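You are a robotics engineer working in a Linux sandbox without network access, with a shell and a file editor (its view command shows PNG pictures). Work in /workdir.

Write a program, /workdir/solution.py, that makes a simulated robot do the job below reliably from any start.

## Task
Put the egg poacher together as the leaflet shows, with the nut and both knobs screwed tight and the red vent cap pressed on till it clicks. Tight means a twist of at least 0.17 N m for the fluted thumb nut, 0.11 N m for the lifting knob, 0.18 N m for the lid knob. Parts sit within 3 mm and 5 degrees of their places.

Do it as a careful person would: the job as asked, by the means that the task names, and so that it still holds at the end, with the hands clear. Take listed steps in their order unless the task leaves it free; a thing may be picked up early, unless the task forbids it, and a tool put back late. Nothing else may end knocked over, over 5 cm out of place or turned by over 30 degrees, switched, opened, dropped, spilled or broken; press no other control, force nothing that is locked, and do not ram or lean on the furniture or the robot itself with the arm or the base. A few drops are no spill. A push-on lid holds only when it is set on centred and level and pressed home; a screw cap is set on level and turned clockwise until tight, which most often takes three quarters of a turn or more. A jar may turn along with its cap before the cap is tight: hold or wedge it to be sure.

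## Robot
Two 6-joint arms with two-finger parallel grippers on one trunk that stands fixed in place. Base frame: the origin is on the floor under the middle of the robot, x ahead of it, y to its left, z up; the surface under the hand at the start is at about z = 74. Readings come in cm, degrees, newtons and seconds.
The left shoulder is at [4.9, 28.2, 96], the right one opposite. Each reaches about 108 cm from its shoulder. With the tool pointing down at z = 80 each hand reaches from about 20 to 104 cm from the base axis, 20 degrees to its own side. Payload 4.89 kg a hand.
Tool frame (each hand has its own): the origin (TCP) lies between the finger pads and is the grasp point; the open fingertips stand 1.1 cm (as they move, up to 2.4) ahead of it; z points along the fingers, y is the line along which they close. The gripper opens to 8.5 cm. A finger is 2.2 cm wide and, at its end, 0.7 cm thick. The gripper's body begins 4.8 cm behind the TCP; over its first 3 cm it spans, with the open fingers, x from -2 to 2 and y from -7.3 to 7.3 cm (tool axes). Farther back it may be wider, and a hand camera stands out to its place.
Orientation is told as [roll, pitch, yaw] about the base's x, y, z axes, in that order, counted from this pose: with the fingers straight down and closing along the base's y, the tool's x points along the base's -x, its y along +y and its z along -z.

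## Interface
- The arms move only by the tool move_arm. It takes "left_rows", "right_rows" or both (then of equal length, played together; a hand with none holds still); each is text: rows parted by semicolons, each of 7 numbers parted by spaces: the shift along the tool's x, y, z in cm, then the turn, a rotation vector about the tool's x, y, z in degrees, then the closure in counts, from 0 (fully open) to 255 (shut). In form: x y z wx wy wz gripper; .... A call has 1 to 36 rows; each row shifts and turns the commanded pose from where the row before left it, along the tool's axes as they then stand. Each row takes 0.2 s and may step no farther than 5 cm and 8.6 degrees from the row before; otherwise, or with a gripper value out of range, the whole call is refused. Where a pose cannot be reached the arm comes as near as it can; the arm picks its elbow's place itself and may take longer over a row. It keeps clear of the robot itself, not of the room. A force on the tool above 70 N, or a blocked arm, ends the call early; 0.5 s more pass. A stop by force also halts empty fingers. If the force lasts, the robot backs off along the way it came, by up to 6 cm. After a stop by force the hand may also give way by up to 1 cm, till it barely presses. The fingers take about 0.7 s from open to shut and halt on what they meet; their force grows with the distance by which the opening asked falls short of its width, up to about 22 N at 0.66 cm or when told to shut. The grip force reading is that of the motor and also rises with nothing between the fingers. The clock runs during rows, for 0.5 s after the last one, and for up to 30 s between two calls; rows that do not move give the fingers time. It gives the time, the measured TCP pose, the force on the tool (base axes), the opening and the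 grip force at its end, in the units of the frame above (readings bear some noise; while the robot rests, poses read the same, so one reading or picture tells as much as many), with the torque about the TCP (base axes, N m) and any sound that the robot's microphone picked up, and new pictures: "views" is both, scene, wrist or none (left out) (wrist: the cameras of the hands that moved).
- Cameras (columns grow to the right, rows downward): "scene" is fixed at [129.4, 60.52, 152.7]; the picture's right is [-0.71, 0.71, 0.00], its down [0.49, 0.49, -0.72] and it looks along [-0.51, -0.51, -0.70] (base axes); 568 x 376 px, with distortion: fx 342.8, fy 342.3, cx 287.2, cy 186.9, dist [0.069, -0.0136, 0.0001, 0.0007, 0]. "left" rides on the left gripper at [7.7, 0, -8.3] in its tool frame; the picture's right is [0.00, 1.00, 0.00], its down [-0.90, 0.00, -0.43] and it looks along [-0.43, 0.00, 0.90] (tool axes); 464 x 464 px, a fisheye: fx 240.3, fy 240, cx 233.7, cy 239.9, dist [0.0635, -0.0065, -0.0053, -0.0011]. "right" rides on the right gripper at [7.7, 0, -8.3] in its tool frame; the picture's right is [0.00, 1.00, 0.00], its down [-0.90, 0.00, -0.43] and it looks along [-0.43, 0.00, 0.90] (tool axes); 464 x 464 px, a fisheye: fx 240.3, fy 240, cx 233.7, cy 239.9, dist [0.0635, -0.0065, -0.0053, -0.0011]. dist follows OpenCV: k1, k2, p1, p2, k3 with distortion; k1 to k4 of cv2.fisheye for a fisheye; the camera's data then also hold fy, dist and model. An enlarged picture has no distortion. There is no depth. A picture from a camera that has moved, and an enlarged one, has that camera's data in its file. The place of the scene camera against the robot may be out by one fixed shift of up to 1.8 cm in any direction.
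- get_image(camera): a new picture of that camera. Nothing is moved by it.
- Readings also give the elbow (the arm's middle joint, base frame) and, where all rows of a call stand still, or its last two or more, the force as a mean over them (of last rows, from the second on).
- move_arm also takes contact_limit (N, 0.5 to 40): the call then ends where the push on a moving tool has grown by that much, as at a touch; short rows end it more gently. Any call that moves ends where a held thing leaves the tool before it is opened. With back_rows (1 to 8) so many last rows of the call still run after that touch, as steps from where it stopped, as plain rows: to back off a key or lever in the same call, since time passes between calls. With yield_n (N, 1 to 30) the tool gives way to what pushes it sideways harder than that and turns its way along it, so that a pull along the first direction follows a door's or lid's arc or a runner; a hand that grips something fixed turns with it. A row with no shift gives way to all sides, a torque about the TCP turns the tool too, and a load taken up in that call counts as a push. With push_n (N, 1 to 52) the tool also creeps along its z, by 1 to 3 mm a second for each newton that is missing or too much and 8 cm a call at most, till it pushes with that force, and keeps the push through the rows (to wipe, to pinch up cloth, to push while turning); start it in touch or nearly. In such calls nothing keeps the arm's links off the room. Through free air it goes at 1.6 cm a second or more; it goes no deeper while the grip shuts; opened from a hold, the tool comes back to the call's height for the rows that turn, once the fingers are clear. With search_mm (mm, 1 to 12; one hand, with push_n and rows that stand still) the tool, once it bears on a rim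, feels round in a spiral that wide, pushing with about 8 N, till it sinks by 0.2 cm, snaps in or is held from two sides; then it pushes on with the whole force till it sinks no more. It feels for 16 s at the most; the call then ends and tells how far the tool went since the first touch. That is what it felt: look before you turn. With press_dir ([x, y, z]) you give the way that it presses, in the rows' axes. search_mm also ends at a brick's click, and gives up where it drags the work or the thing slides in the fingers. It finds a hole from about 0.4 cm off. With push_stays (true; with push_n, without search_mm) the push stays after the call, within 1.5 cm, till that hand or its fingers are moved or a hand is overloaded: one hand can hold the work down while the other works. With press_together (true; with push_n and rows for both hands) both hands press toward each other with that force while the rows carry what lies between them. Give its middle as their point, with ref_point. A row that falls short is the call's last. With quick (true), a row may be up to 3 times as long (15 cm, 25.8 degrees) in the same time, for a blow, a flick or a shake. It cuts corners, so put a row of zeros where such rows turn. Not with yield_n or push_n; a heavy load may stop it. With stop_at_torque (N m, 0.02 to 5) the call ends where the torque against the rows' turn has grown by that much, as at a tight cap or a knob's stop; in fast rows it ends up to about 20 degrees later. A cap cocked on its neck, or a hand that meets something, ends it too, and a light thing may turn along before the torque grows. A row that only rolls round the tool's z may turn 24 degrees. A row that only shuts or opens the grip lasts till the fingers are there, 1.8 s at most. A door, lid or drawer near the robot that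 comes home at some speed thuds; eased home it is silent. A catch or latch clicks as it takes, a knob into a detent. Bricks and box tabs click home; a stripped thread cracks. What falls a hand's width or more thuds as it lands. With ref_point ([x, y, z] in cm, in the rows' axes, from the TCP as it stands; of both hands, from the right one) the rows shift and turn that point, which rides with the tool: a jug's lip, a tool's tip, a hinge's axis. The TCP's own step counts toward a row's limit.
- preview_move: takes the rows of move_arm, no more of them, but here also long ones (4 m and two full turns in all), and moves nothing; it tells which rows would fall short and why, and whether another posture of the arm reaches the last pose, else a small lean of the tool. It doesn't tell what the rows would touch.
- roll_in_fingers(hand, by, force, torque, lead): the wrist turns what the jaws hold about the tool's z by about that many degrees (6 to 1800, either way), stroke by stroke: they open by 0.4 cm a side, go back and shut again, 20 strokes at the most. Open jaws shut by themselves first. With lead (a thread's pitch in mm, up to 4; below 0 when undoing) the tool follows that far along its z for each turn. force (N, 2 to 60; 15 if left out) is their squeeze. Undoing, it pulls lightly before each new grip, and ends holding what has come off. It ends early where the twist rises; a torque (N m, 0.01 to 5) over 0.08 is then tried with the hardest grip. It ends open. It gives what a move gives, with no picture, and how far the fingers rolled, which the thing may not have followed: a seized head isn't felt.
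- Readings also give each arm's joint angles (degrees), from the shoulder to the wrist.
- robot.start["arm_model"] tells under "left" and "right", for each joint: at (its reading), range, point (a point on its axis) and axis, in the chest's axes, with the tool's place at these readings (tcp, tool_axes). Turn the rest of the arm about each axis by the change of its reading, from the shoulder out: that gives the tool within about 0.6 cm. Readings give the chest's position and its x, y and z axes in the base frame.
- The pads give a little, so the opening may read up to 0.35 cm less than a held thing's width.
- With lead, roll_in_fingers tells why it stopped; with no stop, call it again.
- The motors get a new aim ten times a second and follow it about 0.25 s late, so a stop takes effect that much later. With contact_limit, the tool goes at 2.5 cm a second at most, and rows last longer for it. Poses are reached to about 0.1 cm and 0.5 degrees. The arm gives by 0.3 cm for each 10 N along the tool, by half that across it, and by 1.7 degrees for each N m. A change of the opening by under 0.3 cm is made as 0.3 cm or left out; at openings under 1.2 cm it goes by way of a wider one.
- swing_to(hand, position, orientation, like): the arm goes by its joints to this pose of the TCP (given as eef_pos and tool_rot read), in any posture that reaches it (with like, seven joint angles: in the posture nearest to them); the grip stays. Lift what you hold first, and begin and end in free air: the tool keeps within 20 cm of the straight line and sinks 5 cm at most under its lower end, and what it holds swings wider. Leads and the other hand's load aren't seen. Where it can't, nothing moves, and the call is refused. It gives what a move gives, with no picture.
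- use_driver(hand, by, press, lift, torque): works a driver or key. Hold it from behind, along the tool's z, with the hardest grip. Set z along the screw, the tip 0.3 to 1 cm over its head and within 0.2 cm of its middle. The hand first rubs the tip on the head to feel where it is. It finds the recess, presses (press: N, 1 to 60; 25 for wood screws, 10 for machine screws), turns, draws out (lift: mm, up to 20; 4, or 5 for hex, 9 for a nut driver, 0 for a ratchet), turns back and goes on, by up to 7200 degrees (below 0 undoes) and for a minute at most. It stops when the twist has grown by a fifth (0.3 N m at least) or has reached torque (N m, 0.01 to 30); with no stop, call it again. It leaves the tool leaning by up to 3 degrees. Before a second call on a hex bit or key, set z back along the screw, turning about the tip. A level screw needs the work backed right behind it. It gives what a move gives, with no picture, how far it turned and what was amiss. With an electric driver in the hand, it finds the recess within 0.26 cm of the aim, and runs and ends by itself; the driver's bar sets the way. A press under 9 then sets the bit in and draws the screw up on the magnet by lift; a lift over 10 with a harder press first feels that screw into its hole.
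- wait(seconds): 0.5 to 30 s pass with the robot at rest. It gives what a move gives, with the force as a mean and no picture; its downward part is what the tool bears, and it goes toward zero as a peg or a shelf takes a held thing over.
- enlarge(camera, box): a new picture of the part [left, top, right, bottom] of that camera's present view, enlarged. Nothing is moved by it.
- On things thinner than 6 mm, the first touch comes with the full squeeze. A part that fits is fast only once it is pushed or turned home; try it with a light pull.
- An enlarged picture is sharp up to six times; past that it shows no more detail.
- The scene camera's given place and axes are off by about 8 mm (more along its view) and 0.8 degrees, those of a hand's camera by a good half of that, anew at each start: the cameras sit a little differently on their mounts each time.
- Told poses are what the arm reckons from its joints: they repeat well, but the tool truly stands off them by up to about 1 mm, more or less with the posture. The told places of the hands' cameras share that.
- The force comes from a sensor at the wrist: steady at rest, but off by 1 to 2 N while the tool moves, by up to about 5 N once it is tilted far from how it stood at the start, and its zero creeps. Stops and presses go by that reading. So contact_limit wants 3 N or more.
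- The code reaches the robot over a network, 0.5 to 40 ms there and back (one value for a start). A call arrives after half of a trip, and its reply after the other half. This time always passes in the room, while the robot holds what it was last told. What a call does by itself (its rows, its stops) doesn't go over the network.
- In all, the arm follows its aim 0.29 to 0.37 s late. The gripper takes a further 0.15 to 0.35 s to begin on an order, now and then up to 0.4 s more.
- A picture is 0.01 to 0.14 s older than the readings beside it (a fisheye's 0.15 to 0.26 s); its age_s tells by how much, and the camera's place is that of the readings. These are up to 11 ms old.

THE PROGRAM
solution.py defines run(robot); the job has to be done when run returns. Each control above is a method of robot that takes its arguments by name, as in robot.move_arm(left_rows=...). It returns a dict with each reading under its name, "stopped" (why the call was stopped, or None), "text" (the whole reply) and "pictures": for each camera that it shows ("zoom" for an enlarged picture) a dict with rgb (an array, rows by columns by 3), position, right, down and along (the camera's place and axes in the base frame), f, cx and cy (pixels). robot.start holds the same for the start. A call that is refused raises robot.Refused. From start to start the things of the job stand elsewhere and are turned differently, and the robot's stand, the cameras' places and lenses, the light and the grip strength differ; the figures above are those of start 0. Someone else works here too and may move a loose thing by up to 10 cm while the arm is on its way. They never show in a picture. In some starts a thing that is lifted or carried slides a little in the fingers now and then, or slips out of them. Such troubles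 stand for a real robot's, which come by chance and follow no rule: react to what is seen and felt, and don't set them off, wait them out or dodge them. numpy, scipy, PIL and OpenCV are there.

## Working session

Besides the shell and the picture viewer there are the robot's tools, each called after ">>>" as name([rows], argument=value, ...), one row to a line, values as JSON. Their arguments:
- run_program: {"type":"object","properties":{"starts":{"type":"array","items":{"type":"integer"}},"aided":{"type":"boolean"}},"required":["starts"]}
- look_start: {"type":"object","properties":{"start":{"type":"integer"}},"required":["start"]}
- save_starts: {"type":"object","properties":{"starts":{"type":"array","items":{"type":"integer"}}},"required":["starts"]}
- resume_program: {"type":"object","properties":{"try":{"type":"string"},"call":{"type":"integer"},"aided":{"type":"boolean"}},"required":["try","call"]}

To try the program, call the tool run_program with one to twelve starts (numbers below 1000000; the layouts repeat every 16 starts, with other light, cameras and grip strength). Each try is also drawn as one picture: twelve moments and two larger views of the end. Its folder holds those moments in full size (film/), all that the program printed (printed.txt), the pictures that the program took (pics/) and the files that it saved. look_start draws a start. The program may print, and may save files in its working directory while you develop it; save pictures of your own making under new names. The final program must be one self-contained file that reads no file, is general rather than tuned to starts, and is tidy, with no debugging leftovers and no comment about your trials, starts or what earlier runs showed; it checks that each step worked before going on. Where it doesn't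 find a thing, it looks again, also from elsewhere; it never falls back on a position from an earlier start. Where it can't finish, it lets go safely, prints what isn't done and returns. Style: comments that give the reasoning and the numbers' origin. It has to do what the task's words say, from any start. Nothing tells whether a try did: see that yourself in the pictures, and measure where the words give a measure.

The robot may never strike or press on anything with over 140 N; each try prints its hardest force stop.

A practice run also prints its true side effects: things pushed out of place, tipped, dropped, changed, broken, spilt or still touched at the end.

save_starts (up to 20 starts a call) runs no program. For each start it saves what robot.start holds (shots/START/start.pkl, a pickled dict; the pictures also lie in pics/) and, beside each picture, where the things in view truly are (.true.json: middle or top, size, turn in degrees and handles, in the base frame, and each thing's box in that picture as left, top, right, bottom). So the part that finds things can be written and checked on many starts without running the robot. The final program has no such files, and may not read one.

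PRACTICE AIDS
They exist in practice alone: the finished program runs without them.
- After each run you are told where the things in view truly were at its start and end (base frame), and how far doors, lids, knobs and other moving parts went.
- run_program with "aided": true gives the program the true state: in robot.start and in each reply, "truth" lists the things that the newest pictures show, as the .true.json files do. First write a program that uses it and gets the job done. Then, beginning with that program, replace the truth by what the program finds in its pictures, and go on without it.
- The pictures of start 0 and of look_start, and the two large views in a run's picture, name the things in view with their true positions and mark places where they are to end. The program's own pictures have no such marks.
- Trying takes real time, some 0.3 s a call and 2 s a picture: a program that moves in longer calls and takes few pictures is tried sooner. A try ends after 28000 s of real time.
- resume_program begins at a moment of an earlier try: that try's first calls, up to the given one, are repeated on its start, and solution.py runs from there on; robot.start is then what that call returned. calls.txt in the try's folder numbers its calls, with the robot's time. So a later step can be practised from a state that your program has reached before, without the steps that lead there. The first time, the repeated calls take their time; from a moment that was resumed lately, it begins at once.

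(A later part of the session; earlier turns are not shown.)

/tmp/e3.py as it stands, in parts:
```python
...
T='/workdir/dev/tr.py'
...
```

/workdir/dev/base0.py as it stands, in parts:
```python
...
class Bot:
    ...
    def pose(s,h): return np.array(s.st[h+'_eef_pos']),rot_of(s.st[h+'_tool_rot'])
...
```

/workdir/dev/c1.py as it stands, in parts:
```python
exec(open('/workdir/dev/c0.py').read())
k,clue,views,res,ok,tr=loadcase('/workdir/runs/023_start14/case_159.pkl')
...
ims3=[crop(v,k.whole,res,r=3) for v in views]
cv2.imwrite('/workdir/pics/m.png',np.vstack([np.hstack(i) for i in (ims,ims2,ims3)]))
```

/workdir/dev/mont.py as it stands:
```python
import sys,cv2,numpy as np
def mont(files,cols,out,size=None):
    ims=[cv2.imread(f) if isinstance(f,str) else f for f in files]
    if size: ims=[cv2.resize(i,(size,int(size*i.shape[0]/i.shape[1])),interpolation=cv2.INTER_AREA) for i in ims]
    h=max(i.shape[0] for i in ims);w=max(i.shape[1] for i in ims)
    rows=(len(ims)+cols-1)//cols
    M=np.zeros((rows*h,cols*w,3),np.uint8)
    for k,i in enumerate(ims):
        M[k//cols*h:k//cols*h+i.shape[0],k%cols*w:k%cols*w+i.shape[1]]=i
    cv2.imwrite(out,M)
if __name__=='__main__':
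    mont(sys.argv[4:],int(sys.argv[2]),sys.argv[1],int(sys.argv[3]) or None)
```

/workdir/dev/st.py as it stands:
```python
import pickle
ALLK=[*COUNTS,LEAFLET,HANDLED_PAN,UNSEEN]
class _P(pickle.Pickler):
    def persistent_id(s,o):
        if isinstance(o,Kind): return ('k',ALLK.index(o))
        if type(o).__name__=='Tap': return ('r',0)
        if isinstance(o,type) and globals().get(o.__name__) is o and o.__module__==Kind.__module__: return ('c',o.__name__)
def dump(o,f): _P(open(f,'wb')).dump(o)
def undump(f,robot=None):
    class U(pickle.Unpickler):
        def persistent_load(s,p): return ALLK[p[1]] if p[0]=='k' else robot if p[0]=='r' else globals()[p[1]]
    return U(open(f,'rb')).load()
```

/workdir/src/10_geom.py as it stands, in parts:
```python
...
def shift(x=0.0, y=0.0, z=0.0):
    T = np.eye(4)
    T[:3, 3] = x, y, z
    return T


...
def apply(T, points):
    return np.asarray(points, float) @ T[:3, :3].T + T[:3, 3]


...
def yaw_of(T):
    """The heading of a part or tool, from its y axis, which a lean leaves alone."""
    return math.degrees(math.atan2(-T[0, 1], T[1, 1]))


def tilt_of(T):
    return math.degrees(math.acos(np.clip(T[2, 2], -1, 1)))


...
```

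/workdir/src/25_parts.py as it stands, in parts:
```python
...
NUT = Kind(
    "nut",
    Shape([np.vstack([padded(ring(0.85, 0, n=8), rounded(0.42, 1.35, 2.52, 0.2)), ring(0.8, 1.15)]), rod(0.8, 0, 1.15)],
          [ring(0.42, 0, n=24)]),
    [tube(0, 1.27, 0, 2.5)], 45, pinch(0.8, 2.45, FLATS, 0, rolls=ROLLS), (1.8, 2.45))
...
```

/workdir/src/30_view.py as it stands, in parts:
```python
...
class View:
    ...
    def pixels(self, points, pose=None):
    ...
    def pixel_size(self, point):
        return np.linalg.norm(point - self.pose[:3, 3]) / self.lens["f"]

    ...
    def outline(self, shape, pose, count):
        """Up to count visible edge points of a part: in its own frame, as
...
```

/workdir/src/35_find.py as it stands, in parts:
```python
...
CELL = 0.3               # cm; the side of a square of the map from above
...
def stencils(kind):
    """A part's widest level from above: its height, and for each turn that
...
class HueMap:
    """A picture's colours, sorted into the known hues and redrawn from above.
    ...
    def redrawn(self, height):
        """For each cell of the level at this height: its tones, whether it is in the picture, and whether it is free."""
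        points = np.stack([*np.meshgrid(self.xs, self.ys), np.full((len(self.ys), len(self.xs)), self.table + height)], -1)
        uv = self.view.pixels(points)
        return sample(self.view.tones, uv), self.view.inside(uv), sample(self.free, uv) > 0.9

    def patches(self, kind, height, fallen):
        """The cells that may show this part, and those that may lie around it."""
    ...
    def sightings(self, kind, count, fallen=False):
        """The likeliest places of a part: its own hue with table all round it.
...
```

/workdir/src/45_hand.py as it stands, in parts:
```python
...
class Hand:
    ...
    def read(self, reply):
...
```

```bash
cd /workdir; for r in 024_start24 024_start30; do echo == $r; grep -v "^  #\|    ev\|^see \|^scan\|^SURVEY\|^slid\|^hold\|^EXAMINE (\|^hint\|^CLUES\|^FIND\|^FOUND\|^LOWERED\|^STAND" runs/$r/log.txt | cut -c1-150; done
```

```text
== 024_start24
STEP 0 DROP vent cap None 60
TAKE vent cap (74.63 12.39 73.95 y-0.0 t0.0) right lean 0 cost 0.0 width 1.8 fits True
DROPPED vent cap (83.60 8.94 82.73 y-20.2 t60.0)
EXAMINED True (71.02 4.28 74.82 y32.0 t87.8) fallen True (15s)
TRUTH [([71.7, 4.8, 74.9], 88, 123.0, [73.6, 76.1])]
TAKE vent cap (71.02 4.28 74.82 y32.0 t87.8) left lean 36 cost 1.6 width 1.8 fits False
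PUT vent cap (71.60 5.94 74.11 y-147.6 t10.0) left lean 42
EXAMINED True (71.78 5.98 73.95 y-39.0 t0.0) fallen False (19s)
TRUTH [([71.7, 6.0, 74.8], 0, 5.0, [74.0, 75.7])]
RECOVERED vent cap (71.78 5.98 73.95 y-39.0 t0.0) [([71.7, 6.0, 74.8], 0, 5.0, [74.0, 75.7])]
STEP 0 DROP nut None 60
TAKE nut (77.29 41.08 73.95 y16.6 t0.0) left lean 0 cost 0.0 width 2.45 fits False
DROPPED nut (74.60 32.94 82.65 y-116.1 t60.0)
EXAMINED True (72.27 29.45 76.46 y172.2 t179.9) fallen True (19s)
TRUTH [([72.2, 29.4, 75.2], 180, -141.0, [74.0, 76.5])]
TAKE nut (72.27 29.45 76.46 y172.2 t179.9) left lean 24 cost 1.4 width 2.45 fits False
PUT nut (74.60 32.94 75.22 y81.0 t90.0) left lean 66
EXAMINED False (67.18 36.29 73.95 y12.2 t0.0) fallen False (20s)
TRUTH [([74.9, 34.2, 75.3], 95, 166.0, [73.4, 77.1])]
EXAMINED True (74.75 33.05 75.29 y144.8 t94.3) fallen True (22s)
TRUTH [([74.9, 34.2, 75.3], 95, 166.0, [73.4, 77.1])]
TAKE nut (74.75 33.05 75.29 y144.8 t94.3) left lean 30 cost 1.0 width 2.45 fits False
PUT nut (74.60 32.94 73.95 y-5.2 t0.0) left lean 64
EXAMINED True (74.55 32.95 73.95 y-5.5 t0.0) fallen False (18s)
TRUTH [([74.5, 32.9, 75.2], 0, -139.0, [74.0, 76.5])]
RECOVERED nut (74.55 32.95 73.95 y-5.5 t0.0) [([74.5, 32.9, 75.2], 0, -139.0, [74.0, 76.5])]
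STEP 0 DROP lifting knob None 60
TAKE lifting knob (49.34 36.22 73.95 y19.4 t0.0) right lean 0 cost 0.0 width 2.55 fits False
DROPPED lifting knob (83.60 8.94 82.73 y-110.8 t60.0)
EXAMINED True (83.58 -2.68 74.87 y4.4 t73.3) fallen True (16s)
TRUTH [([82.5, -2.2, 75.2], 74, -112.0, [73.6, 76.8])]
TAKE lifting knob (83.58 -2.68 74.87 y4.4 t73.3) left lean 6 cost 1.0 width 2.55 fits False
PUT lifting knob (74.60 11.94 73.95 y154.4 t0.0) left lean 67
EXAMINED True (74.62 11.87 73.95 y-24.7 t0.0) fallen False (17s)
TRUTH [([74.6, 11.9, 75.2], 0, 3.0, [74.0, 76.5])]
RECOVERED lifting knob (74.62 11.87 73.95 y-24.7 t0.0) [([74.6, 11.9, 75.2], 0, 3.0, [74.0, 76.5])]
STEP 0 DROP lid knob None 60
TAKE lid knob (61.84 -25.07 73.95 y-0.0 t0.0) right lean 0 cost 0.0 width 4.0 fits True
DROPPED lid knob (62.60 -24.06 82.88 y75.0 t60.0)
TROUBLE in find_again : the lid knob was not found again
GAVE UP lid knob the lid knob was not found again [([70.7, 33.9, 1.6], 63, -6.0, [-1.4, 4.6])]
STEP 0 DROP vent cap None 20
TAKE vent cap (71.78 5.98 73.95 y-39.0 t0.0) left lean 0 cost 0.0 width 1.8 fits True
DROPPED vent cap (80.60 41.94 82.26 y-27.3 t20.0)
TROUBLE in find_again : the vent cap was not found again
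GAVE UP vent cap the vent cap was not found again [([54.6, 51.9, 0.9], 88, 126.0, [-0.4, 2.1])]
STEP 0 DROP nut None 20
TAKE nut (74.55 32.95 73.95 y-5.5 t0.0) left lean 0 cost 0.0 width 2.45 fits False
DROPPED nut (80.60 44.94 82.23 y21.1 t20.0)
EXAMINED False (56.36 29.09 74.69 y-17.4 t52.5) fallen True (16s)
TRUTH [([83.6, 47.1, 75.1], 70, 25.0, [73.2, 77.1])]
EXAMINED False (55.99 28.12 74.15 y10.4 t28.1) fallen True (17s)
TRUTH [([83.6, 47.1, 75.1], 70, 25.0, [73.2, 77.1])]
EXAMINED True (83.35 45.95 74.66 y35.2 t69.9) fallen True (19s)
TRUTH [([83.6, 47.1, 75.1], 70, 25.0, [73.2, 77.1])]
TAKE nut (83.35 45.95 74.66 y35.2 t69.9) left lean 6 cost 0.1 width 2.45 fits False
PUT nut (74.60 47.94 73.95 y35.2 t0.0) left lean 64
EXAMINED True (74.60 47.84 73.95 y-7.9 t0.0) fallen False (17s)
TRUTH [([74.5, 47.8, 75.2], 0, 80.0, [74.0, 76.5])]
RECOVERED nut (74.60 47.84 73.95 y-7.9 t0.0) [([74.5, 47.8, 75.2], 0, 80.0, [74.0, 76.5])]
STEP 0 DROP lid knob None 0
TAKE lid knob (70.70 33.90 73.95 y0.0 t0.0) left lean 0 cost 0.0 width 4.0 fits True
TROUBLE in take : the lid knob is not where it was
GAVE UP lid knob the lid knob is not where it was [([70.7, 33.9, 1.6], 63, -6.0, [-1.4, 4.6])]
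STEP 0 DROP cup None 45
TAKE cup (87.42 23.03 73.95 y175.8 t0.0) left lean 0 cost 0.0 width 6.8 fits False
DROPPED cup (86.60 23.94 83.30 y-165.0 t45.0)
EXAMINED True (89.57 25.32 73.95 y-166.1 t0.0) fallen False (17s)
TRUTH [([89.5, 25.3, 76.4], 0, -167.0, [74.0, 78.8])]
RECOVERED cup (89.57 25.32 73.95 y-166.1 t0.0) [([65.3, 36.8, 76.4], 0, 77.0, [74.0, 78.8]), ([63.9, 48.0, 76.4], 0, 130.0, [74.0, 78.8]), ([89.5, 25.
STEP 0 DROP nut pan 0
TAKE nut (74.60 47.84 73.95 y-7.9 t0.0) left lean 0 cost 0.0 width 2.45 fits True
DROPPED nut (51.94 22.10 83.95 y25.2 t0.0)
EXAMINED True (58.89 9.91 76.98 y-174.0 t179.5) fallen True (18s)
TRUTH [([58.8, 9.9, 75.7], 180, -40.0, [74.5, 77.0])]
TAKE nut (58.89 9.91 76.98 y-174.0 t179.5) right lean 24 cost 1.4 width 2.45 fits False
PUT nut (53.60 -9.06 75.20 y-146.0 t90.0) right lean 66
EXAMINED False (48.35 12.37 80.85 y-18.0 t18.0) fallen True (17s)
TRUTH [([52.3, -9.6, 75.3], 95, 87.0, [73.8, 76.7])]
EXAMINED False (38.53 1.80 75.76 y176.8 t110.7) fallen True (20s)
TRUTH [([52.3, -9.6, 75.3], 95, 87.0, [73.8, 76.7])]
EXAMINED False (38.90 2.00 75.24 y69.6 t89.4) fallen True (18s)
TRUTH [([52.3, -9.6, 75.3], 95, 87.0, [73.8, 76.7])]
TROUBLE in find_again : the nut was not found again
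GAVE UP nut the nut was not found again [([52.3, -9.6, 75.3], 95, 87.0, [73.8, 76.7])]
STEP 0 DROP handle pan 0
TAKE handle (54.91 58.34 73.95 y-4.2 t0.0) left lean 0 cost 0.0 width 2.45 fits True
DROPPED handle (51.91 24.66 83.95 y-89.4 t0.0)
EXAMINED True (57.14 21.24 74.42 y-110.1 t3.9) fallen True (23s)
TRUTH [([55.1, 15.6, 75.3], 0, -110.0, [74.5, 76.1])]
TAKE handle (57.14 21.24 74.42 y-110.1 t3.9) left lean 7 cost 0.2 width 2.45 fits False
PUT handle (84.93 18.26 73.95 y159.9 t0.0) left lean 6
EXAMINED True (84.92 18.35 73.95 y160.1 t0.0) fallen False (20s)
TRUTH [([77.5, 21.0, 74.8], 0, 160.0, [74.0, 75.6])]
RECOVERED handle (84.92 18.35 73.95 y160.1 t0.0) [([77.5, 21.0, 74.8], 0, 160.0, [74.0, 75.6])]
STEP 0 DROP trivet pan 0
TAKE trivet (38.61 57.57 73.95 y84.0 t0.0) left lean 0 cost 0.0 width 1.8 fits True
DROPPED trivet (60.19 17.43 83.95 y94.7 t0.0)
EXAMINED True (61.16 17.43 79.47 y94.9 t34.5) fallen True (20s)
TRUTH [([60.5, 15.5, 82.5], 34, -140.0, [74.2, 90.7])]
TAKE trivet (61.16 17.43 79.47 y94.9 t34.5) left lean 34 cost 0.0 width 1.8 fits True
PUT trivet (43.60 48.11 73.95 y94.9 t0.0) left lean 0
EXAMINED True (43.51 48.15 73.95 y94.9 t0.0) fallen False (20s)
TRUTH [([44.6, 46.5, 76.9], 0, -146.0, [74.0, 79.8])]
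RECOVERED trivet (43.51 48.15 73.95 y94.9 t0.0) [([44.6, 46.5, 76.9], 0, -146.0, [74.0, 79.8])]
STEP 0 DROP lid pan 0
TAKE lid (73.43 -8.61 73.95 y105.4 t0.0) right lean 0 cost 0.0 width 2.6 fits True
DROPPED lid (57.72 17.31 83.95 y114.7 t0.0)
EXAMINED True (57.82 16.60 80.61 y114.3 t11.4) fallen True (18s)
TRUTH [([57.2, 16.3, 84.2], 10, -155.0, [78.9, 89.6])]
TAKE lid (57.82 16.60 80.61 y114.3 t11.4) right lean 11 cost 0.0 width 2.6 fits True
PUT lid (71.60 -3.06 73.95 y84.3 t0.0) right lean 0
EXAMINED True (71.78 -3.10 73.95 y86.5 t0.0) fallen False (16s)
TRUTH [([71.7, -3.1, 77.4], 0, 176.0, [74.0, 80.9])]
RECOVERED lid (71.78 -3.10 73.95 y86.5 t0.0) [([71.7, -3.1, 77.4], 0, 176.0, [74.0, 80.9])]
CLEAR
== 024_start30
STEP 0 DROP vent cap None 60
TAKE vent cap (56.01 16.04 73.96 y-0.0 t0.0) left lean 0 cost 0.0 width 1.8 fits True
DROPPED vent cap (72.22 33.36 82.74 y-71.5 t60.0)
EXAMINED True (67.92 54.67 75.66 y-131.7 t179.7) fallen True (18s)
TRUTH [([67.9, 54.7, 74.9], 180, 143.0, [74.0, 75.7])]
TAKE vent cap (67.92 54.67 75.66 y-131.7 t179.7) left lean 6 cost 0.5 width 1.8 fits False
PUT vent cap (72.22 45.36 75.79 y-172.3 t150.0) left lean 24
EXAMINED True (71.27 45.44 75.66 y-175.4 t179.7) fallen True (19s)
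TRUTH [([71.2, 45.5, 74.9], 180, 103.0, [74.0, 75.7])]
TAKE vent cap (71.27 45.44 75.66 y-175.4 t179.7) left lean 6 cost 0.5 width 1.8 fits False
PUT vent cap (72.22 45.36 75.79 y174.6 t150.0) left lean 24
EXAMINED True (71.23 45.30 75.65 y-176.5 t179.4) fallen True (19s)
TRUTH []
TAKE vent cap (71.23 45.30 75.65 y-176.5 t179.4) left lean 6 cost 0.5 width 1.8 fits False
PUT vent cap (72.22 45.36 75.79 y179.8 t150.0) left lean 24
EXAMINED True (71.23 45.39 75.65 y-179.8 t179.8) fallen True (18s)
TRUTH [([71.2, 45.4, 74.9], 180, 90.0, [74.0, 75.7])]
TAKE vent cap (71.23 45.39 75.65 y-179.8 t179.8) left lean 6 cost 0.5 width 1.8 fits False
PUT vent cap (72.22 45.36 75.79 y173.2 t150.0) left lean 24
EXAMINED True (71.25 45.47 75.65 y-175.5 t179.6) fallen True (18s)
TRUTH [([71.2, 45.5, 74.9], 180, 83.0, [74.0, 75.7])]
TAKE vent cap (71.25 45.47 75.65 y-175.5 t179.6) left lean 6 cost 0.5 width 1.8 fits False
PUT vent cap (72.22 45.36 75.79 y172.2 t150.0) left lean 24
EXAMINED True (71.18 45.42 75.65 y-173.2 t179.6) fallen True (17s)
TRUTH [([71.1, 45.5, 74.9], 180, 68.0, [74.0, 75.7])]
TAKE vent cap (71.18 45.42 75.65 y-173.2 t179.6) left lean 6 cost 0.5 width 1.8 fits False
PUT vent cap (72.22 45.36 75.79 y-164.8 t150.0) left lean 24
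TROUBLE in put_right : the vent cap can't be stood up
EXAMINED True (71.10 45.17 75.65 y-172.5 t179.9) fallen True (17s)
TRUTH []
TAKE vent cap (71.10 45.17 75.65 y-172.5 t179.9) left lean 6 cost 0.5 width 1.8 fits False
PUT vent cap (72.22 45.36 75.79 y170.4 t150.0) left lean 24
EXAMINED True (70.96 45.58 75.63 y179.9 t179.8) fallen True (17s)
TRUTH [([70.9, 45.6, 74.9], 180, 56.0, [74.0, 75.7])]
TAKE vent cap (70.96 45.58 75.63 y179.9 t179.8) left lean 6 cost 0.5 width 1.8 fits False
PUT vent cap (72.22 45.36 75.79 y164.4 t150.0) left lean 25
EXAMINED True (71.33 45.38 75.65 y-174.5 t179.3) fallen True (17s)
TRUTH [([71.3, 45.4, 74.9], 180, 35.0, [74.0, 75.7])]
TAKE vent cap (71.33 45.38 75.65 y-174.5 t179.3) left lean 6 cost 0.5 width 1.8 fits False
PUT vent cap (72.22 45.36 75.79 y-154.2 t150.0) left lean 25
EXAMINED True (70.98 45.06 75.64 y148.7 t179.6) fallen True (17s)
TRUTH []
TAKE vent cap (70.98 45.06 75.64 y148.7 t179.6) left lean 6 cost 0.5 width 1.8 fits False
PUT vent cap (72.22 45.36 75.79 y155.1 t150.0) left lean 24
EXAMINED True (71.38 45.20 75.68 y174.0 t179.6) fallen True (18s)
TRUTH []
TAKE vent cap (71.38 45.20 75.68 y174.0 t179.6) left lean 6 cost 0.5 width 1.8 fits False
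PUT vent cap (72.22 45.36 75.79 y177.1 t150.0) left lean 24
EXAMINED True (71.35 45.19 75.64 y-175.3 t178.8) fallen True (19s)
TRUTH [([71.3, 45.2, 74.9], 180, 67.0, [74.0, 75.7])]
TAKE vent cap (71.35 45.19 75.64 y-175.3 t178.8) left lean 6 cost 0.5 width 1.8 fits False
PUT vent cap (72.22 45.36 75.79 y-52.4 t150.0) left lean 23
TROUBLE in put_right : the vent cap can't be stood up
EXAMINED True (71.78 45.82 75.67 y179.1 t179.7) fallen True (18s)
TRUTH [([71.7, 45.9, 74.9], 180, -171.0, [74.0, 75.7])]
TAKE vent cap (71.78 45.82 75.67 y179.1 t179.7) left lean 6 cost 0.5 width 1.8 fits False
PUT vent cap (72.22 45.36 75.79 y-172.5 t150.0) left lean 24
EXAMINED True (71.21 45.04 75.68 y174.3 t179.4) fallen True (19s)
TRUTH []
TAKE vent cap (71.21 45.04 75.68 y174.3 t179.4) left lean 6 cost 0.5 width 1.8 fits False
PUT vent cap (72.22 45.36 75.79 y169.0 t150.0) left lean 25
EXAMINED True (71.16 45.25 75.65 y-178.5 t179.4) fallen True (19s)
TRUTH [([71.1, 45.3, 74.9], 180, -171.0, [74.0, 75.7])]
TAKE vent cap (71.16 45.25 75.65 y-178.5 t179.4) left lean 6 cost 0.5 width 1.8 fits False
PUT vent cap (72.22 45.36 75.79 y-175.8 t150.0) left lean 24
EXAMINED True (71.27 45.29 75.64 y-174.5 t179.7) fallen True (18s)
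TRUTH []
TAKE vent cap (71.27 45.29 75.64 y-174.5 t179.7) left lean 6 cost 0.5 width 1.8 fits False
PUT vent cap (72.22 45.36 75.79 y-171.7 t150.0) left lean 24
EXAMINED True (71.12 44.83 75.63 y-172.0 t179.1) fallen True (18s)
TRUTH []
TAKE vent cap (71.12 44.83 75.63 y-172.0 t179.1) left lean 6 cost 0.5 width 1.8 fits False
PUT vent cap (72.22 45.36 75.79 y-171.7 t150.0) left lean 23
EXAMINED True (71.17 44.91 75.65 y-178.6 t179.7) fallen True (20s)
TRUTH [([71.1, 45.0, 74.9], 180, -168.0, [74.0, 75.7])]
TAKE vent cap (71.17 44.91 75.65 y-178.6 t179.7) left lean 6 cost 0.5 width 1.8 fits False
PUT vent cap (72.22 45.36 75.79 y158.6 t150.0) left lean 24
TROUBLE in put_right : the vent cap can't be stood up
GAVE UP vent cap the vent cap can't be stood up [([70.9, 45.4, 74.9], 180, 165.0, [74.0, 75.7])]
STEP 0 DROP nut None 60
TAKE nut (59.96 40.70 73.96 y23.3 t0.0) left lean 0 cost 0.0 width 2.45 fits True
DROPPED nut (51.22 -26.64 82.65 y100.7 t60.0)
EXAMINED False (50.41 4.94 74.79 y4.8 t18.3) fallen True (17s)
TRUTH [([50.7, -17.5, 75.1], 70, -173.0, [73.2, 77.1])]
EXAMINED True (50.71 -18.66 74.62 y44.2 t69.6) fallen True (20s)
TRUTH [([50.7, -17.5, 75.1], 70, -173.0, [73.2, 77.1])]
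TAKE nut (50.71 -18.66 74.62 y44.2 t69.6) right lean 0 cost 0.0 width 2.45 fits False
PUT nut (51.22 -17.64 73.96 y74.2 t0.0) right lean 70
TROUBLE in put_down : the nut has slipped out of the fingers
EXAMINED False (57.08 -4.27 74.58 y3.1 t38.4) fallen True (16s)
TRUTH [([55.9, -23.6, 75.1], 70, -101.0, [73.2, 77.1])]
TROUBLE in find_again : the nut was not found again
GAVE UP nut the nut was not found again [([55.9, -23.6, 75.1], 70, -101.0, [73.2, 77.1])]
STEP 0 DROP lifting knob None 60
TAKE lifting knob (61.12 23.44 73.96 y-3.8 t0.0) left lean 0 cost 0.0 width 2.5 fits True
DROPPED lifting knob (63.22 36.36 82.74 y-21.2 t60.0)
EXAMINED True (50.79 36.27 75.40 y26.9 t96.6) fallen True (16s)
TRUTH [([51.9, 36.8, 75.3], 97, 108.0, [73.3, 77.3])]
TAKE lifting knob (50.79 36.27 75.40 y26.9 t96.6) left lean 0 cost 2.9 width 3.2 fits False
PUT lifting knob (60.22 39.36 75.52 y173.9 t96.6) left lean 0
EXAMINED True (60.22 39.29 75.41 y-6.4 t96.5) fallen True (17s)
TRUTH [([59.0, 39.5, 75.3], 97, -105.0, [73.3, 77.3])]
TAKE lifting knob (60.22 39.29 75.41 y-6.4 t96.5) left lean 30 cost 1.0 width 2.55 fits False
PUT lifting knob (60.22 39.36 73.96 y-6.4 t0.0) left lean 66
EXAMINED True (60.27 39.16 73.96 y-7.6 t0.0) fallen False (18s)
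TRUTH [([60.2, 39.2, 75.2], 0, -38.0, [74.0, 76.5])]
RECOVERED lifting knob (60.27 39.16 73.96 y-7.6 t0.0) [([60.2, 39.2, 75.2], 0, -38.0, [74.0, 76.5])]
STEP 0 DROP lid knob None 60
TAKE lid knob (65.30 -57.65 73.96 y-0.0 t0.0) right lean 0 cost 0.0 width 4.0 fits False
DROPPED lid knob (72.22 33.36 82.89 y62.5 t60.0)
EXAMINED True (66.69 25.98 74.87 y-30.5 t62.8) fallen True (17s)
TRUTH [([65.6, 26.9, 75.6], 63, 39.0, [72.6, 78.6])]
TAKE lid knob (66.69 25.98 74.87 y-30.5 t62.8) left lean 0 cost 0.0 width 4.0 fits False
PUT lid knob (66.22 30.36 73.96 y59.5 t0.0) left lean 63
EXAMINED True (66.09 30.40 73.96 y7.1 t0.0) fallen False (18s)
TRUTH [([66.1, 30.5, 75.5], 0, 108.0, [74.0, 77.0])]
RECOVERED lid knob (66.09 30.40 73.96 y7.1 t0.0) [([66.1, 30.5, 75.5], 0, 108.0, [74.0, 77.0])]
STEP 0 DROP vent cap None 20
TAKE vent cap (70.90 45.40 73.96 y0.0 t0.0) left lean 0 cost 0.0 width 1.8 fits True
DROPPED vent cap (75.22 27.36 82.27 y-141.1 t20.0)
EXAMINED True (69.34 17.23 75.64 y-166.1 t179.3) fallen True (15s)
TRUTH []
TAKE vent cap (69.34 17.23 75.64 y-166.1 t179.3) left lean 24 cost 1.9 width 1.8 fits False
PUT vent cap (54.22 21.36 74.85 y150.0 t90.0) left lean 67
EXAMINED True (54.18 21.16 74.82 y-29.1 t89.7) fallen True (18s)
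TRUTH [([53.4, 21.6, 74.9], 90, 60.0, [73.6, 76.2])]
TAKE vent cap (54.18 21.16 74.82 y-29.1 t89.7) left lean 30 cost 1.5 width 1.8 fits False
PUT vent cap (54.22 21.36 74.12 y30.5 t10.0) left lean 50
EXAMINED True (54.23 21.42 73.96 y-44.4 t0.0) fallen False (20s)
TRUTH [([54.2, 21.4, 74.8], 0, 33.0, [74.0, 75.7])]
RECOVERED vent cap (54.23 21.42 73.96 y-44.4 t0.0) [([54.2, 21.4, 74.8], 0, 33.0, [74.0, 75.7])]
STEP 0 DROP nut None 20
TAKE nut (55.90 -23.60 73.96 y0.0 t0.0) right lean 0 cost 0.0 width 2.45 fits False
TROUBLE in take : the nut is not where it was
GAVE UP nut the nut is not where it was [([55.9, -23.6, 75.1], 70, -101.0, [73.2, 77.1])]
STEP 0 DROP lid knob None 0
TAKE lid knob (66.09 30.40 73.96 y7.1 t0.0) left lean 0 cost 0.0 width 4.0 fits False
DROPPED lid knob (78.22 33.36 81.96 y160.9 t0.0)
EXAMINED False (66.16 6.13 74.05 y8.1 t22.4) fallen True (15s)
TRUTH [([84.0, 43.2, 75.5], 180, 82.0, [74.0, 77.0])]
EXAMINED False (67.10 5.69 75.51 y-22.8 t64.3) fallen True (20s)
TRUTH [([84.0, 43.2, 75.5], 180, 82.0, [74.0, 77.0])]
EXAMINED True (84.07 43.08 76.96 y175.4 t179.0) fallen True (15s)
TRUTH [([84.0, 43.2, 75.5], 180, 82.0, [74.0, 77.0])]
TAKE lid knob (84.07 43.08 76.96 y175.4 t179.0) left lean 42 cost 2.2 width 4.0 fits False
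PUT lid knob (72.22 39.36 75.19 y-95.5 t70.0) left lean 69
EXAMINED True (72.68 39.36 74.89 y26.2 t65.0) fallen True (19s)
TRUTH [([72.4, 40.7, 75.6], 64, 179.0, [72.5, 78.7])]
TAKE lid knob (72.68 39.36 74.89 y26.2 t65.0) left lean 0 cost 0.0 width 4.0 fits False
PUT lid knob (72.22 39.36 73.96 y26.2 t0.0) left lean 65
EXAMINED True (72.23 39.25 73.96 y-1.8 t0.0) fallen False (19s)
TRUTH [([72.2, 39.3, 75.5], 0, 173.0, [74.0, 77.0])]
RECOVERED lid knob (72.23 39.25 73.96 y-1.8 t0.0) [([72.2, 39.3, 75.5], 0, 173.0, [74.0, 77.0])]
STEP 0 DROP cup None 45
TAKE cup (52.10 6.05 73.96 y169.5 t0.0) right lean 0 cost 0.0 width 6.8 fits False
TROUBLE in take : the cup is not where it was
GAVE UP cup the cup is not where it was [([52.0, 6.1, 76.4], 0, 169.0, [74.0, 78.8]), ([52.3, 33.0, 76.4], 0, -106.0, [74.0, 78.8]), ([73.3, 17.3, 76.
STEP 0 DROP nut pan 0
TAKE nut (55.90 -23.60 73.96 y0.0 t0.0) right lean 0 cost 0.0 width 2.45 fits False
TROUBLE in take : the nut is not where it was
GAVE UP nut the nut is not where it was [([55.9, -23.6, 75.1], 70, -101.0, [73.2, 77.1])]
STEP 0 DROP handle pan 0
TAKE handle (84.08 9.08 73.96 y-76.8 t0.0) left lean 0 cost 0.0 width 2.45 fits True
GAVE UP handle the handle has slipped out of the fingers [([66.8, -9.7, 78.9], 24, -91.0, [74.5, 83.2])]
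STEP 0 DROP trivet pan 0
TAKE trivet (37.98 29.95 73.96 y4.2 t0.0) left lean 0 cost 0.0 width 1.8 fits True
DROPPED trivet (72.59 -4.48 83.96 y-132.5 t0.0)
EXAMINED True (70.06 -3.64 77.77 y68.2 t35.4) fallen True (22s)
TRUTH [([69.5, -6.7, 79.5], 35, -173.0, [71.0, 88.0])]
TAKE trivet (70.06 -3.64 77.77 y68.2 t35.4) right lean 35 cost 0.0 width 1.8 fits True
PUT trivet (64.46 -25.22 73.96 y38.2 t0.0) right lean 0
EXAMINED False (74.70 -4.10 79.20 y66.1 t45.1) fallen True (21s)
TRUTH [([63.6, -27.1, 76.9], 0, 158.0, [74.0, 79.8])]
EXAMINED True (64.35 -25.22 73.96 y38.1 t0.0) fallen False (26s)
TRUTH [([63.6, -27.1, 76.9], 0, 158.0, [74.0, 79.8])]
RECOVERED trivet (64.35 -25.22 73.96 y38.1 t0.0) [([63.6, -27.1, 76.9], 0, 158.0, [74.0, 79.8])]
STEP 0 DROP lid pan 0
TAKE lid (76.60 -38.74 73.96 y101.4 t0.0) right lean 0 cost 0.0 width 2.6 fits True
DROPPED lid (65.49 -1.39 83.96 y125.8 t0.0)
EXAMINED True (64.51 7.27 77.95 y116.5 t25.5) fallen True (18s)
TRUTH [([64.2, 8.7, 81.0], 26, -154.0, [72.5, 89.4])]
TAKE lid (64.51 7.27 77.95 y116.5 t25.5) right lean 25 cost 0.0 width 2.6 fits True
PUT lid (69.22 -44.64 73.96 y86.5 t0.0) right lean 0
EXAMINED True (69.29 -44.63 73.96 y85.9 t0.0) fallen False (18s)
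TRUTH [([69.2, -44.7, 77.4], 0, 176.0, [74.0, 80.9])]
RECOVERED lid (69.29 -44.63 73.96 y85.9 t0.0) [([69.2, -44.7, 77.4], 0, 176.0, [74.0, 80.9])]
CLEAR
```

```bash
cd /workdir; awk '/DROP nut pan/,/DROP handle/' runs/024_start24/log.txt | grep -v "^  #\|    ev\|^see " | sed -n '/^PUT/,$p' | cut -c1-260 | head -40; awk '/TROUBLE in put_down/,/GAVE UP/' runs/024_start30/log.txt | grep -v "^  #\|    ev\|^see " | cut -c1-260 | head -30;  awk '/DROP cup/,/GAVE UP/' runs/024_start30/log.txt | cut -c1-200; grep -B8 "TROUBLE in put_down" runs/024_start30/log.txt | cut -c1-220;  grep -B4 "GAVE UP handle" runs/024_start30/log.txt | cut -c1-220
```

```text
PUT nut (53.60 -9.06 75.20 y-146.0 t90.0) right lean 66
slid 0.02 hold vs grip [-0.04 0.07 0.00 -0.72 -0.27 -1.61] (1s)
LOWERED nut left -0.07 push 0.8 (7s)
FIND nut
CLUES [ 58.7 -12.1  75.2]2.5 [45.5 -7.9 75.2]2.5 [37.1 -0.7 75.2]2.5 [37.2 -0.9 75.5]2.5 [54.2 -4.3 75.2]2.5 [56.3 15.3 75.7]9.0 [56.3 15.3 79.2]9.0 [56.3 15.3 82.2]9.0 (0s)
hint (61.70 -10.10 76.47 y-5.5 t125.8) 0.32 (1s)
hint (43.27 -10.26 75.13 y19.1 t75.8) 0.24 (1s)
hint (37.33 0.38 74.87 y31.8 t69.7) 0.42 (1s)
hint (39.51 -2.29 75.04 y-15.0 t60.7) 0.45 (1s)
hint (50.95 -2.79 74.53 y-6.0 t59.9) 0.16 (1s)
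hint (47.42 13.95 74.48 y0.3 t5.4) 0.34 (1s)
hint (47.17 14.51 77.95 y-1.6 t21.0) 0.21 (1s)
hint (48.17 15.97 79.25 y0.3 t11.1) 0.67 (1s)
EXAMINE (48.17 15.97 79.25 y0.3 t11.1)
EXAMINED False (48.35 12.37 80.85 y-18.0 t18.0) fallen True (17s)
TRUTH [([52.3, -9.6, 75.3], 95, 87.0, [73.8, 76.7])]
EXAMINE (39.51 -2.29 75.04 y-15.0 t60.7)
EXAMINED False (38.53 1.80 75.76 y176.8 t110.7) fallen True (20s)
TRUTH [([52.3, -9.6, 75.3], 95, 87.0, [73.8, 76.7])]
EXAMINE (37.33 0.38 74.87 y31.8 t69.7)
EXAMINED False (38.90 2.00 75.24 y69.6 t89.4) fallen True (18s)
TRUTH [([52.3, -9.6, 75.3], 95, 87.0, [73.8, 76.7])]
CLUES [ 53.  -23.5  75.2]2.5 [ 64.7 -18.4  75.2]2.5 [ 50.9 -14.8  75.2]2.5 [35.3 -1.  75.2]2.5 [35.5 -1.1 75.5]2.5 [56.3 15.3 75.7]9.0 [56.3 15.3 79.2]9.0 [56.3 15.3 82.2]9.0 (0s)
hint (49.66 -24.78 75.47 y-0.0 t94.0) 0.00 (1s)
hint (65.81 -17.43 74.61 y9.4 t52.5) 0.30 (1s)
hint (48.09 -16.94 75.13 y5.0 t91.0) 0.27 (1s)
hint (47.49 13.55 74.36 y-19.1 t14.9) 0.25 (1s)
hint (45.61 12.21 79.20 y-0.0 t0.0) 0.00 (1s)
hint (45.62 12.15 82.12 y-0.0 t0.0) 0.00 (1s)
TROUBLE in find_again : the nut was not found again
GAVE UP nut the nut was not found again [([52.3, -9.6, 75.3], 95, 87.0, [73.8, 76.7])]
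STEP 0 DROP handle pan 0
TROUBLE in put_down : the nut has slipped out of the fingers
FIND nut
CLUES [ 54.8 -24.   75.2]2.5 [ 54.5 -19.5  75.2]2.5 [ 50.  -21.3  75.2]2.5 [ 29.3 -23.4  75.2]2.5 [ 29.4 -23.4  75.5]2.5 [67.3 -7.4 75.7]9.0 [67.3 -7.4 79.2]9.0 [67.3 -7.4 82.2]9.0 (0s)
hint (56.90 -23.32 75.31 y17.7 t87.6) 0.35 (1s)
hint (55.17 -23.55 75.57 y-59.9 t100.5) 0.19 (1s)
hint (53.09 -20.93 75.45 y-2.0 t104.7) 0.00 (1s)
hint (29.50 -23.59 75.29 y63.4 t90.0) 0.00 (1s)
hint (27.36 -23.49 75.39 y-10.7 t85.9) 0.00 (1s)
hint (61.44 -11.44 75.80 y34.1 t97.8) 0.13 (1s)
hint (57.55 -7.12 76.49 y1.5 t25.3) 0.13 (1s)
hint (59.21 -7.07 79.91 y12.5 t25.2) 0.18 (1s)
CLUES [ 55.7 -24.6  75.2]2.5 [ 60.5 -25.2  75.2]2.5 [ 38.9 -24.3  75.2]2.5 [ 39.  -24.4  75.5]2.5 [ 65.  -35.1  75.2]2.5 [67.3 -7.4 75.7]9.0 [67.3 -7.4 79.2]9.0 [67.3 -7.4 82.2]9.0 (0s)
hint (56.37 -24.17 73.68 y5.0 t3.6) 0.33 (1s)
hint (57.45 -24.20 75.11 y-28.8 t92.3) 0.22 (1s)
hint (40.30 -21.90 75.15 y87.6 t92.2) 0.22 (1s)
hint (40.97 -22.02 75.50 y92.6 t94.0) 0.30 (1s)
hint (65.53 -36.09 74.65 y-3.3 t60.0) 0.29 (1s)
hint (60.58 -3.86 75.03 y-1.0 t30.1) 0.62 (5s)
hint (68.36 -13.26 80.06 y-147.5 t120.3) 0.20 (5s)
hint (59.25 -6.33 79.61 y-3.5 t25.8) 0.00 (2s)
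EXAMINE (60.58 -3.86 75.03 y-1.0 t30.1)
EXAMINED False (57.08 -4.27 74.58 y3.1 t38.4) fallen True (16s)
TRUTH [([55.9, -23.6, 75.1], 70, -101.0, [73.2, 77.1])]
TROUBLE in find_again : the nut was not found again
GAVE UP nut the nut was not found again [([55.9, -23.6, 75.1], 70, -101.0, [73.2, 77.1])]
STEP 0 DROP cup None 45
TAKE cup (52.10 6.05 73.96 y169.5 t0.0) right lean 0 cost 0.0 width 6.8 fits False
  #873 t2185.0 move_arm19  l p[47.96 57.96 112.0] r[-0.1 -0.1 -0.2] F[0.5 0.1 0.2] T[-0.01 -0.03 -0.04] op8.51 
  #874 t2191.2 move_arm27  r p[52.04 5.96 81.99] r[0.0 0.3 34.5] F[1.5 -0.8 -0.1] T[0.08 0.17 0.01] op8.36 
  #875 t2191.2 enlarge {'camera': 'right', 'box': [155, 177, 296, 318]}  
see seize cup (52.05 6.10 73.96 y168.7 t0.0) moved [0.06 -0.04 0.00 0.00 0.00 -0.81] share 0.58
TROUBLE in take : the cup is not where it was
GAVE UP cup the cup is not where it was [([52.0, 6.1, 76.4], 0, 169.0, [74.0, 78.8]), ([52.3, 33.0, 76.4], 0, -106.0, [74.0, 78.8]), ([73.3, 17.3, 76.4], 0, -88.0, [74.0, 78.8]), ([81.1, 46.8, 76.4], 
  #553 t1360.6 move_arm8 {'contact_limit': 6.0} r p[50.68 -17.0 76.67] r[0.0 -0.3 -91.4] F[0.6 0.1 -0.4] T[-0.04 0.05 0.02] op4.03 
  #554 t1362.9 move_arm5  r p[50.69 -17.0 76.69] r[0.2 0.2 -91.4] F[0.8 -0.2 0.2] T[0.02 0.04 0.01] op2.47 
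  #555 t1362.9 enlarge {'camera': 'right', 'box': [147, 209, 300, 362]}  
see seize nut (50.74 -18.65 74.62 y44.7 t69.6) moved [0.05 -0.00 0.04 -0.50 -1.46 0.57] share 0.69
  #556 t1365.1 move_arm7  r p[50.65 -17.05 81.61] r[0.1 0.2 -91.4] F[1.1 0.5 -0.9] T[-0.08 0.12 0.0] op2.47 
hold vs grip [-0.04 -0.05 -0.03 -0.20 0.20 1.58] bias [-0.01 -0.04 0.04 -0.29 0.11 0.00] (17s)
PUT nut (51.22 -17.64 73.96 y74.2 t0.0) right lean 70
  #557 t1370.2 move_arm31  r p[55.91 -21.02 84.76] r[-7.9 67.9 -42.7] F[-2.5 0.6 -0.8] T[0.12 -0.21 -0.18] op0.0 stopped in row 23 (right hand): the held thing left the tool; the commanded pose is now the measured one
TROUBLE in put_down : the nut has slipped out of the fingers
see seize handle (83.99 9.00 73.96 y-76.8 t0.0) moved [-0.00 -0.03 0.00 0.00 0.00 0.02] share 0.87
  #886 t2222.8 move_arm7  l p[85.17 4.06 81.56] r[0.1 0.1 -77.0] F[-0.4 0.5 -1.1] T[-0.05 -0.15 -0.06] op2.43 
hold vs grip [-0.08 0.01 0.04 -0.10 -0.00 0.22] bias [-0.01 0.00 0.02 0.00 0.17 -0.01] (17s)
  #887 t2226.5 move_arm18  l p[64.09 -8.32 86.65] r[0.0 0.1 -96.9] F[-0.2 0.3 0.2] T[-0.03 -0.12 -0.05] op0.0 stopped in row 16 (left hand): the held thing left the tool; the commanded pose is now the measured one
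GAVE UP handle the handle has slipped out of the fingers [([66.8, -9.7, 78.9], 24, -91.0, [74.5, 83.2])]
```

```bash
cd /workdir; cat > dev/c0.py <<'E'
exec(open('/workdir/dev/lib.py').read())
exec(open('/workdir/dev/st.py').read())
import time
def pp(T): return f"({T[0,3]:.2f} {T[1,3]:.2f} {T[2,3]:.2f} y{yaw_of(T):.1f} t{tilt_of(T):.1f})"
def crop(v,shape,pose,size=440,r=2.6,dr=True):
    c=v.pixels(apply(pose,shape.middle));h=r/v.pixel_size(apply(pose,shape.middle));k=size/2/h
    M=np.array([[k,0,size/2-k*c[0]],[0,k,size/2-k*c[1]]])
    im=cv2.warpAffine(cv2.convertScaleAbs(np.ascontiguousarray(v.rgb[:,:,::-1]),alpha=1.2),M,(size,size),flags=cv2.INTER_CUBIC)
    if dr:
        for u in v.outline(shape,pose,500)[1]: cv2.circle(im,tuple(np.rint(M@[*u,1]).astype(int)),1,(0,255,0),-1)
    return im
def wides(name=None):
    for f in sorted(glob.glob('/workdir/runs/*/wide_*.pkl'),key=lambda f:(f.split('/')[-2],int(f.split('_')[-1][:-4]))):
        W,view,part,last,tr=undump(f)
        if name in (None,part.kind.name) and tr and tr[0][0][2]>70: yield f[14:],W,view,part,last,tr
E
cat > dev/c2.py <<'E'
exec(open('/workdir/dev/c0.py').read())
ims=[]
for f,W,view,part,last,tr in wides('nut'):
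    known=[o for o in W.parts if not o.astray]
    H=HueMap(view,W.table,known);h=stencils(NUT)[0]
    own,ar=H.patches(NUT,h,True);t,ins,fr=H.redrawn(h)
    c=tr[0][0];col,row=int((c[0]-H.xs[0])/CELL),int((c[1]-H.ys[0])/CELL)
    s=H.sightings(NUT,4,True)
    print(f,c,tr[0][1],[(round(x.score,2),round(math.dist(x.pose[:2,3],c[:2]),1)) for x in s])
    im=np.zeros(own.shape+(3,),np.uint8);im[...,0]=ar*120;im[...,2]=own*255;im[...,1]=np.clip((t[...,0]-4)*120,0,255)
    im=np.pad(im,((60,60),(60,60),(0,0)))[row+20:row+100,col+20:col+100]
    ims.append(np.vstack([cv2.resize(im,(240,240),interpolation=0),crop(view,NUT.shape,shift(*c)@shift(z=-1.26),240,8,False)]))
while len(ims)%6: ims.append(ims[0]*0)
cv2.imwrite('/workdir/pics/m.png',np.vstack([np.hstack(ims[i:i+6]) for i in range(0,len(ims),6)]))
E
python3 dev/c2.py; python3 dev/mont.py pics/m2.png 1 464 runs/024_start30/ov_875_seize0.jpg
```

```text
024_start24/wide_121.pkl [72.2, 29.4, 75.2] 180 [(0.69, 0.3), (0.55, 4.7), (0.52, 7.8), (0.51, 4.9)]
024_start24/wide_153.pkl [74.9, 34.2, 75.3] 95 [(0.66, 0.7), (0.66, 5.6), (0.57, 6.6), (0.52, 9.7)]
024_start24/wide_192.pkl [74.5, 32.9, 75.2] 0 [(0.63, 5.7), (0.61, 2.1), (0.58, 5.9), (0.58, 8.4)]
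024_start24/wide_305.pkl [83.6, 47.1, 75.1] 70 [(0.88, 1.2), (0.6, 19.1), (0.6, 31.5), (0.59, 8.9)]
024_start24/wide_344.pkl [74.5, 47.8, 75.2] 0 [(0.79, 0.4), (0.7, 24.8), (0.61, 15.8), (0.57, 10.7)]
024_start24/wide_389.pkl [58.8, 9.9, 75.7] 180 [(0.69, 23.0), (0.68, 19.2), (0.53, 44.4), (0.52, 17.1)]
024_start24/wide_421.pkl [52.3, -9.6, 75.3] 95 [(0.64, 6.9), (0.64, 7.0), (0.6, 17.6), (0.53, 5.6)]
024_start24/wide_449.pkl [52.3, -9.6, 75.3] 95 [(0.69, 13.9), (0.64, 15.2), (0.56, 5.3), (0.55, 19.0)]
024_start30/wide_531.pkl [50.7, -17.5, 75.1] 70 [(0.68, 25.5), (0.62, 0.8), (0.59, 34.8), (0.53, 20.7)]
024_start30/wide_559.pkl [55.9, -23.6, 75.1] 70 [(0.89, 1.1), (0.67, 4.4), (0.65, 6.3), (0.6, 26.6)]
024_start30/wide_569.pkl [55.9, -23.6, 75.1] 70 [(0.88, 1.0), (0.69, 4.9), (0.59, 17.0), (0.59, 14.7)]
```

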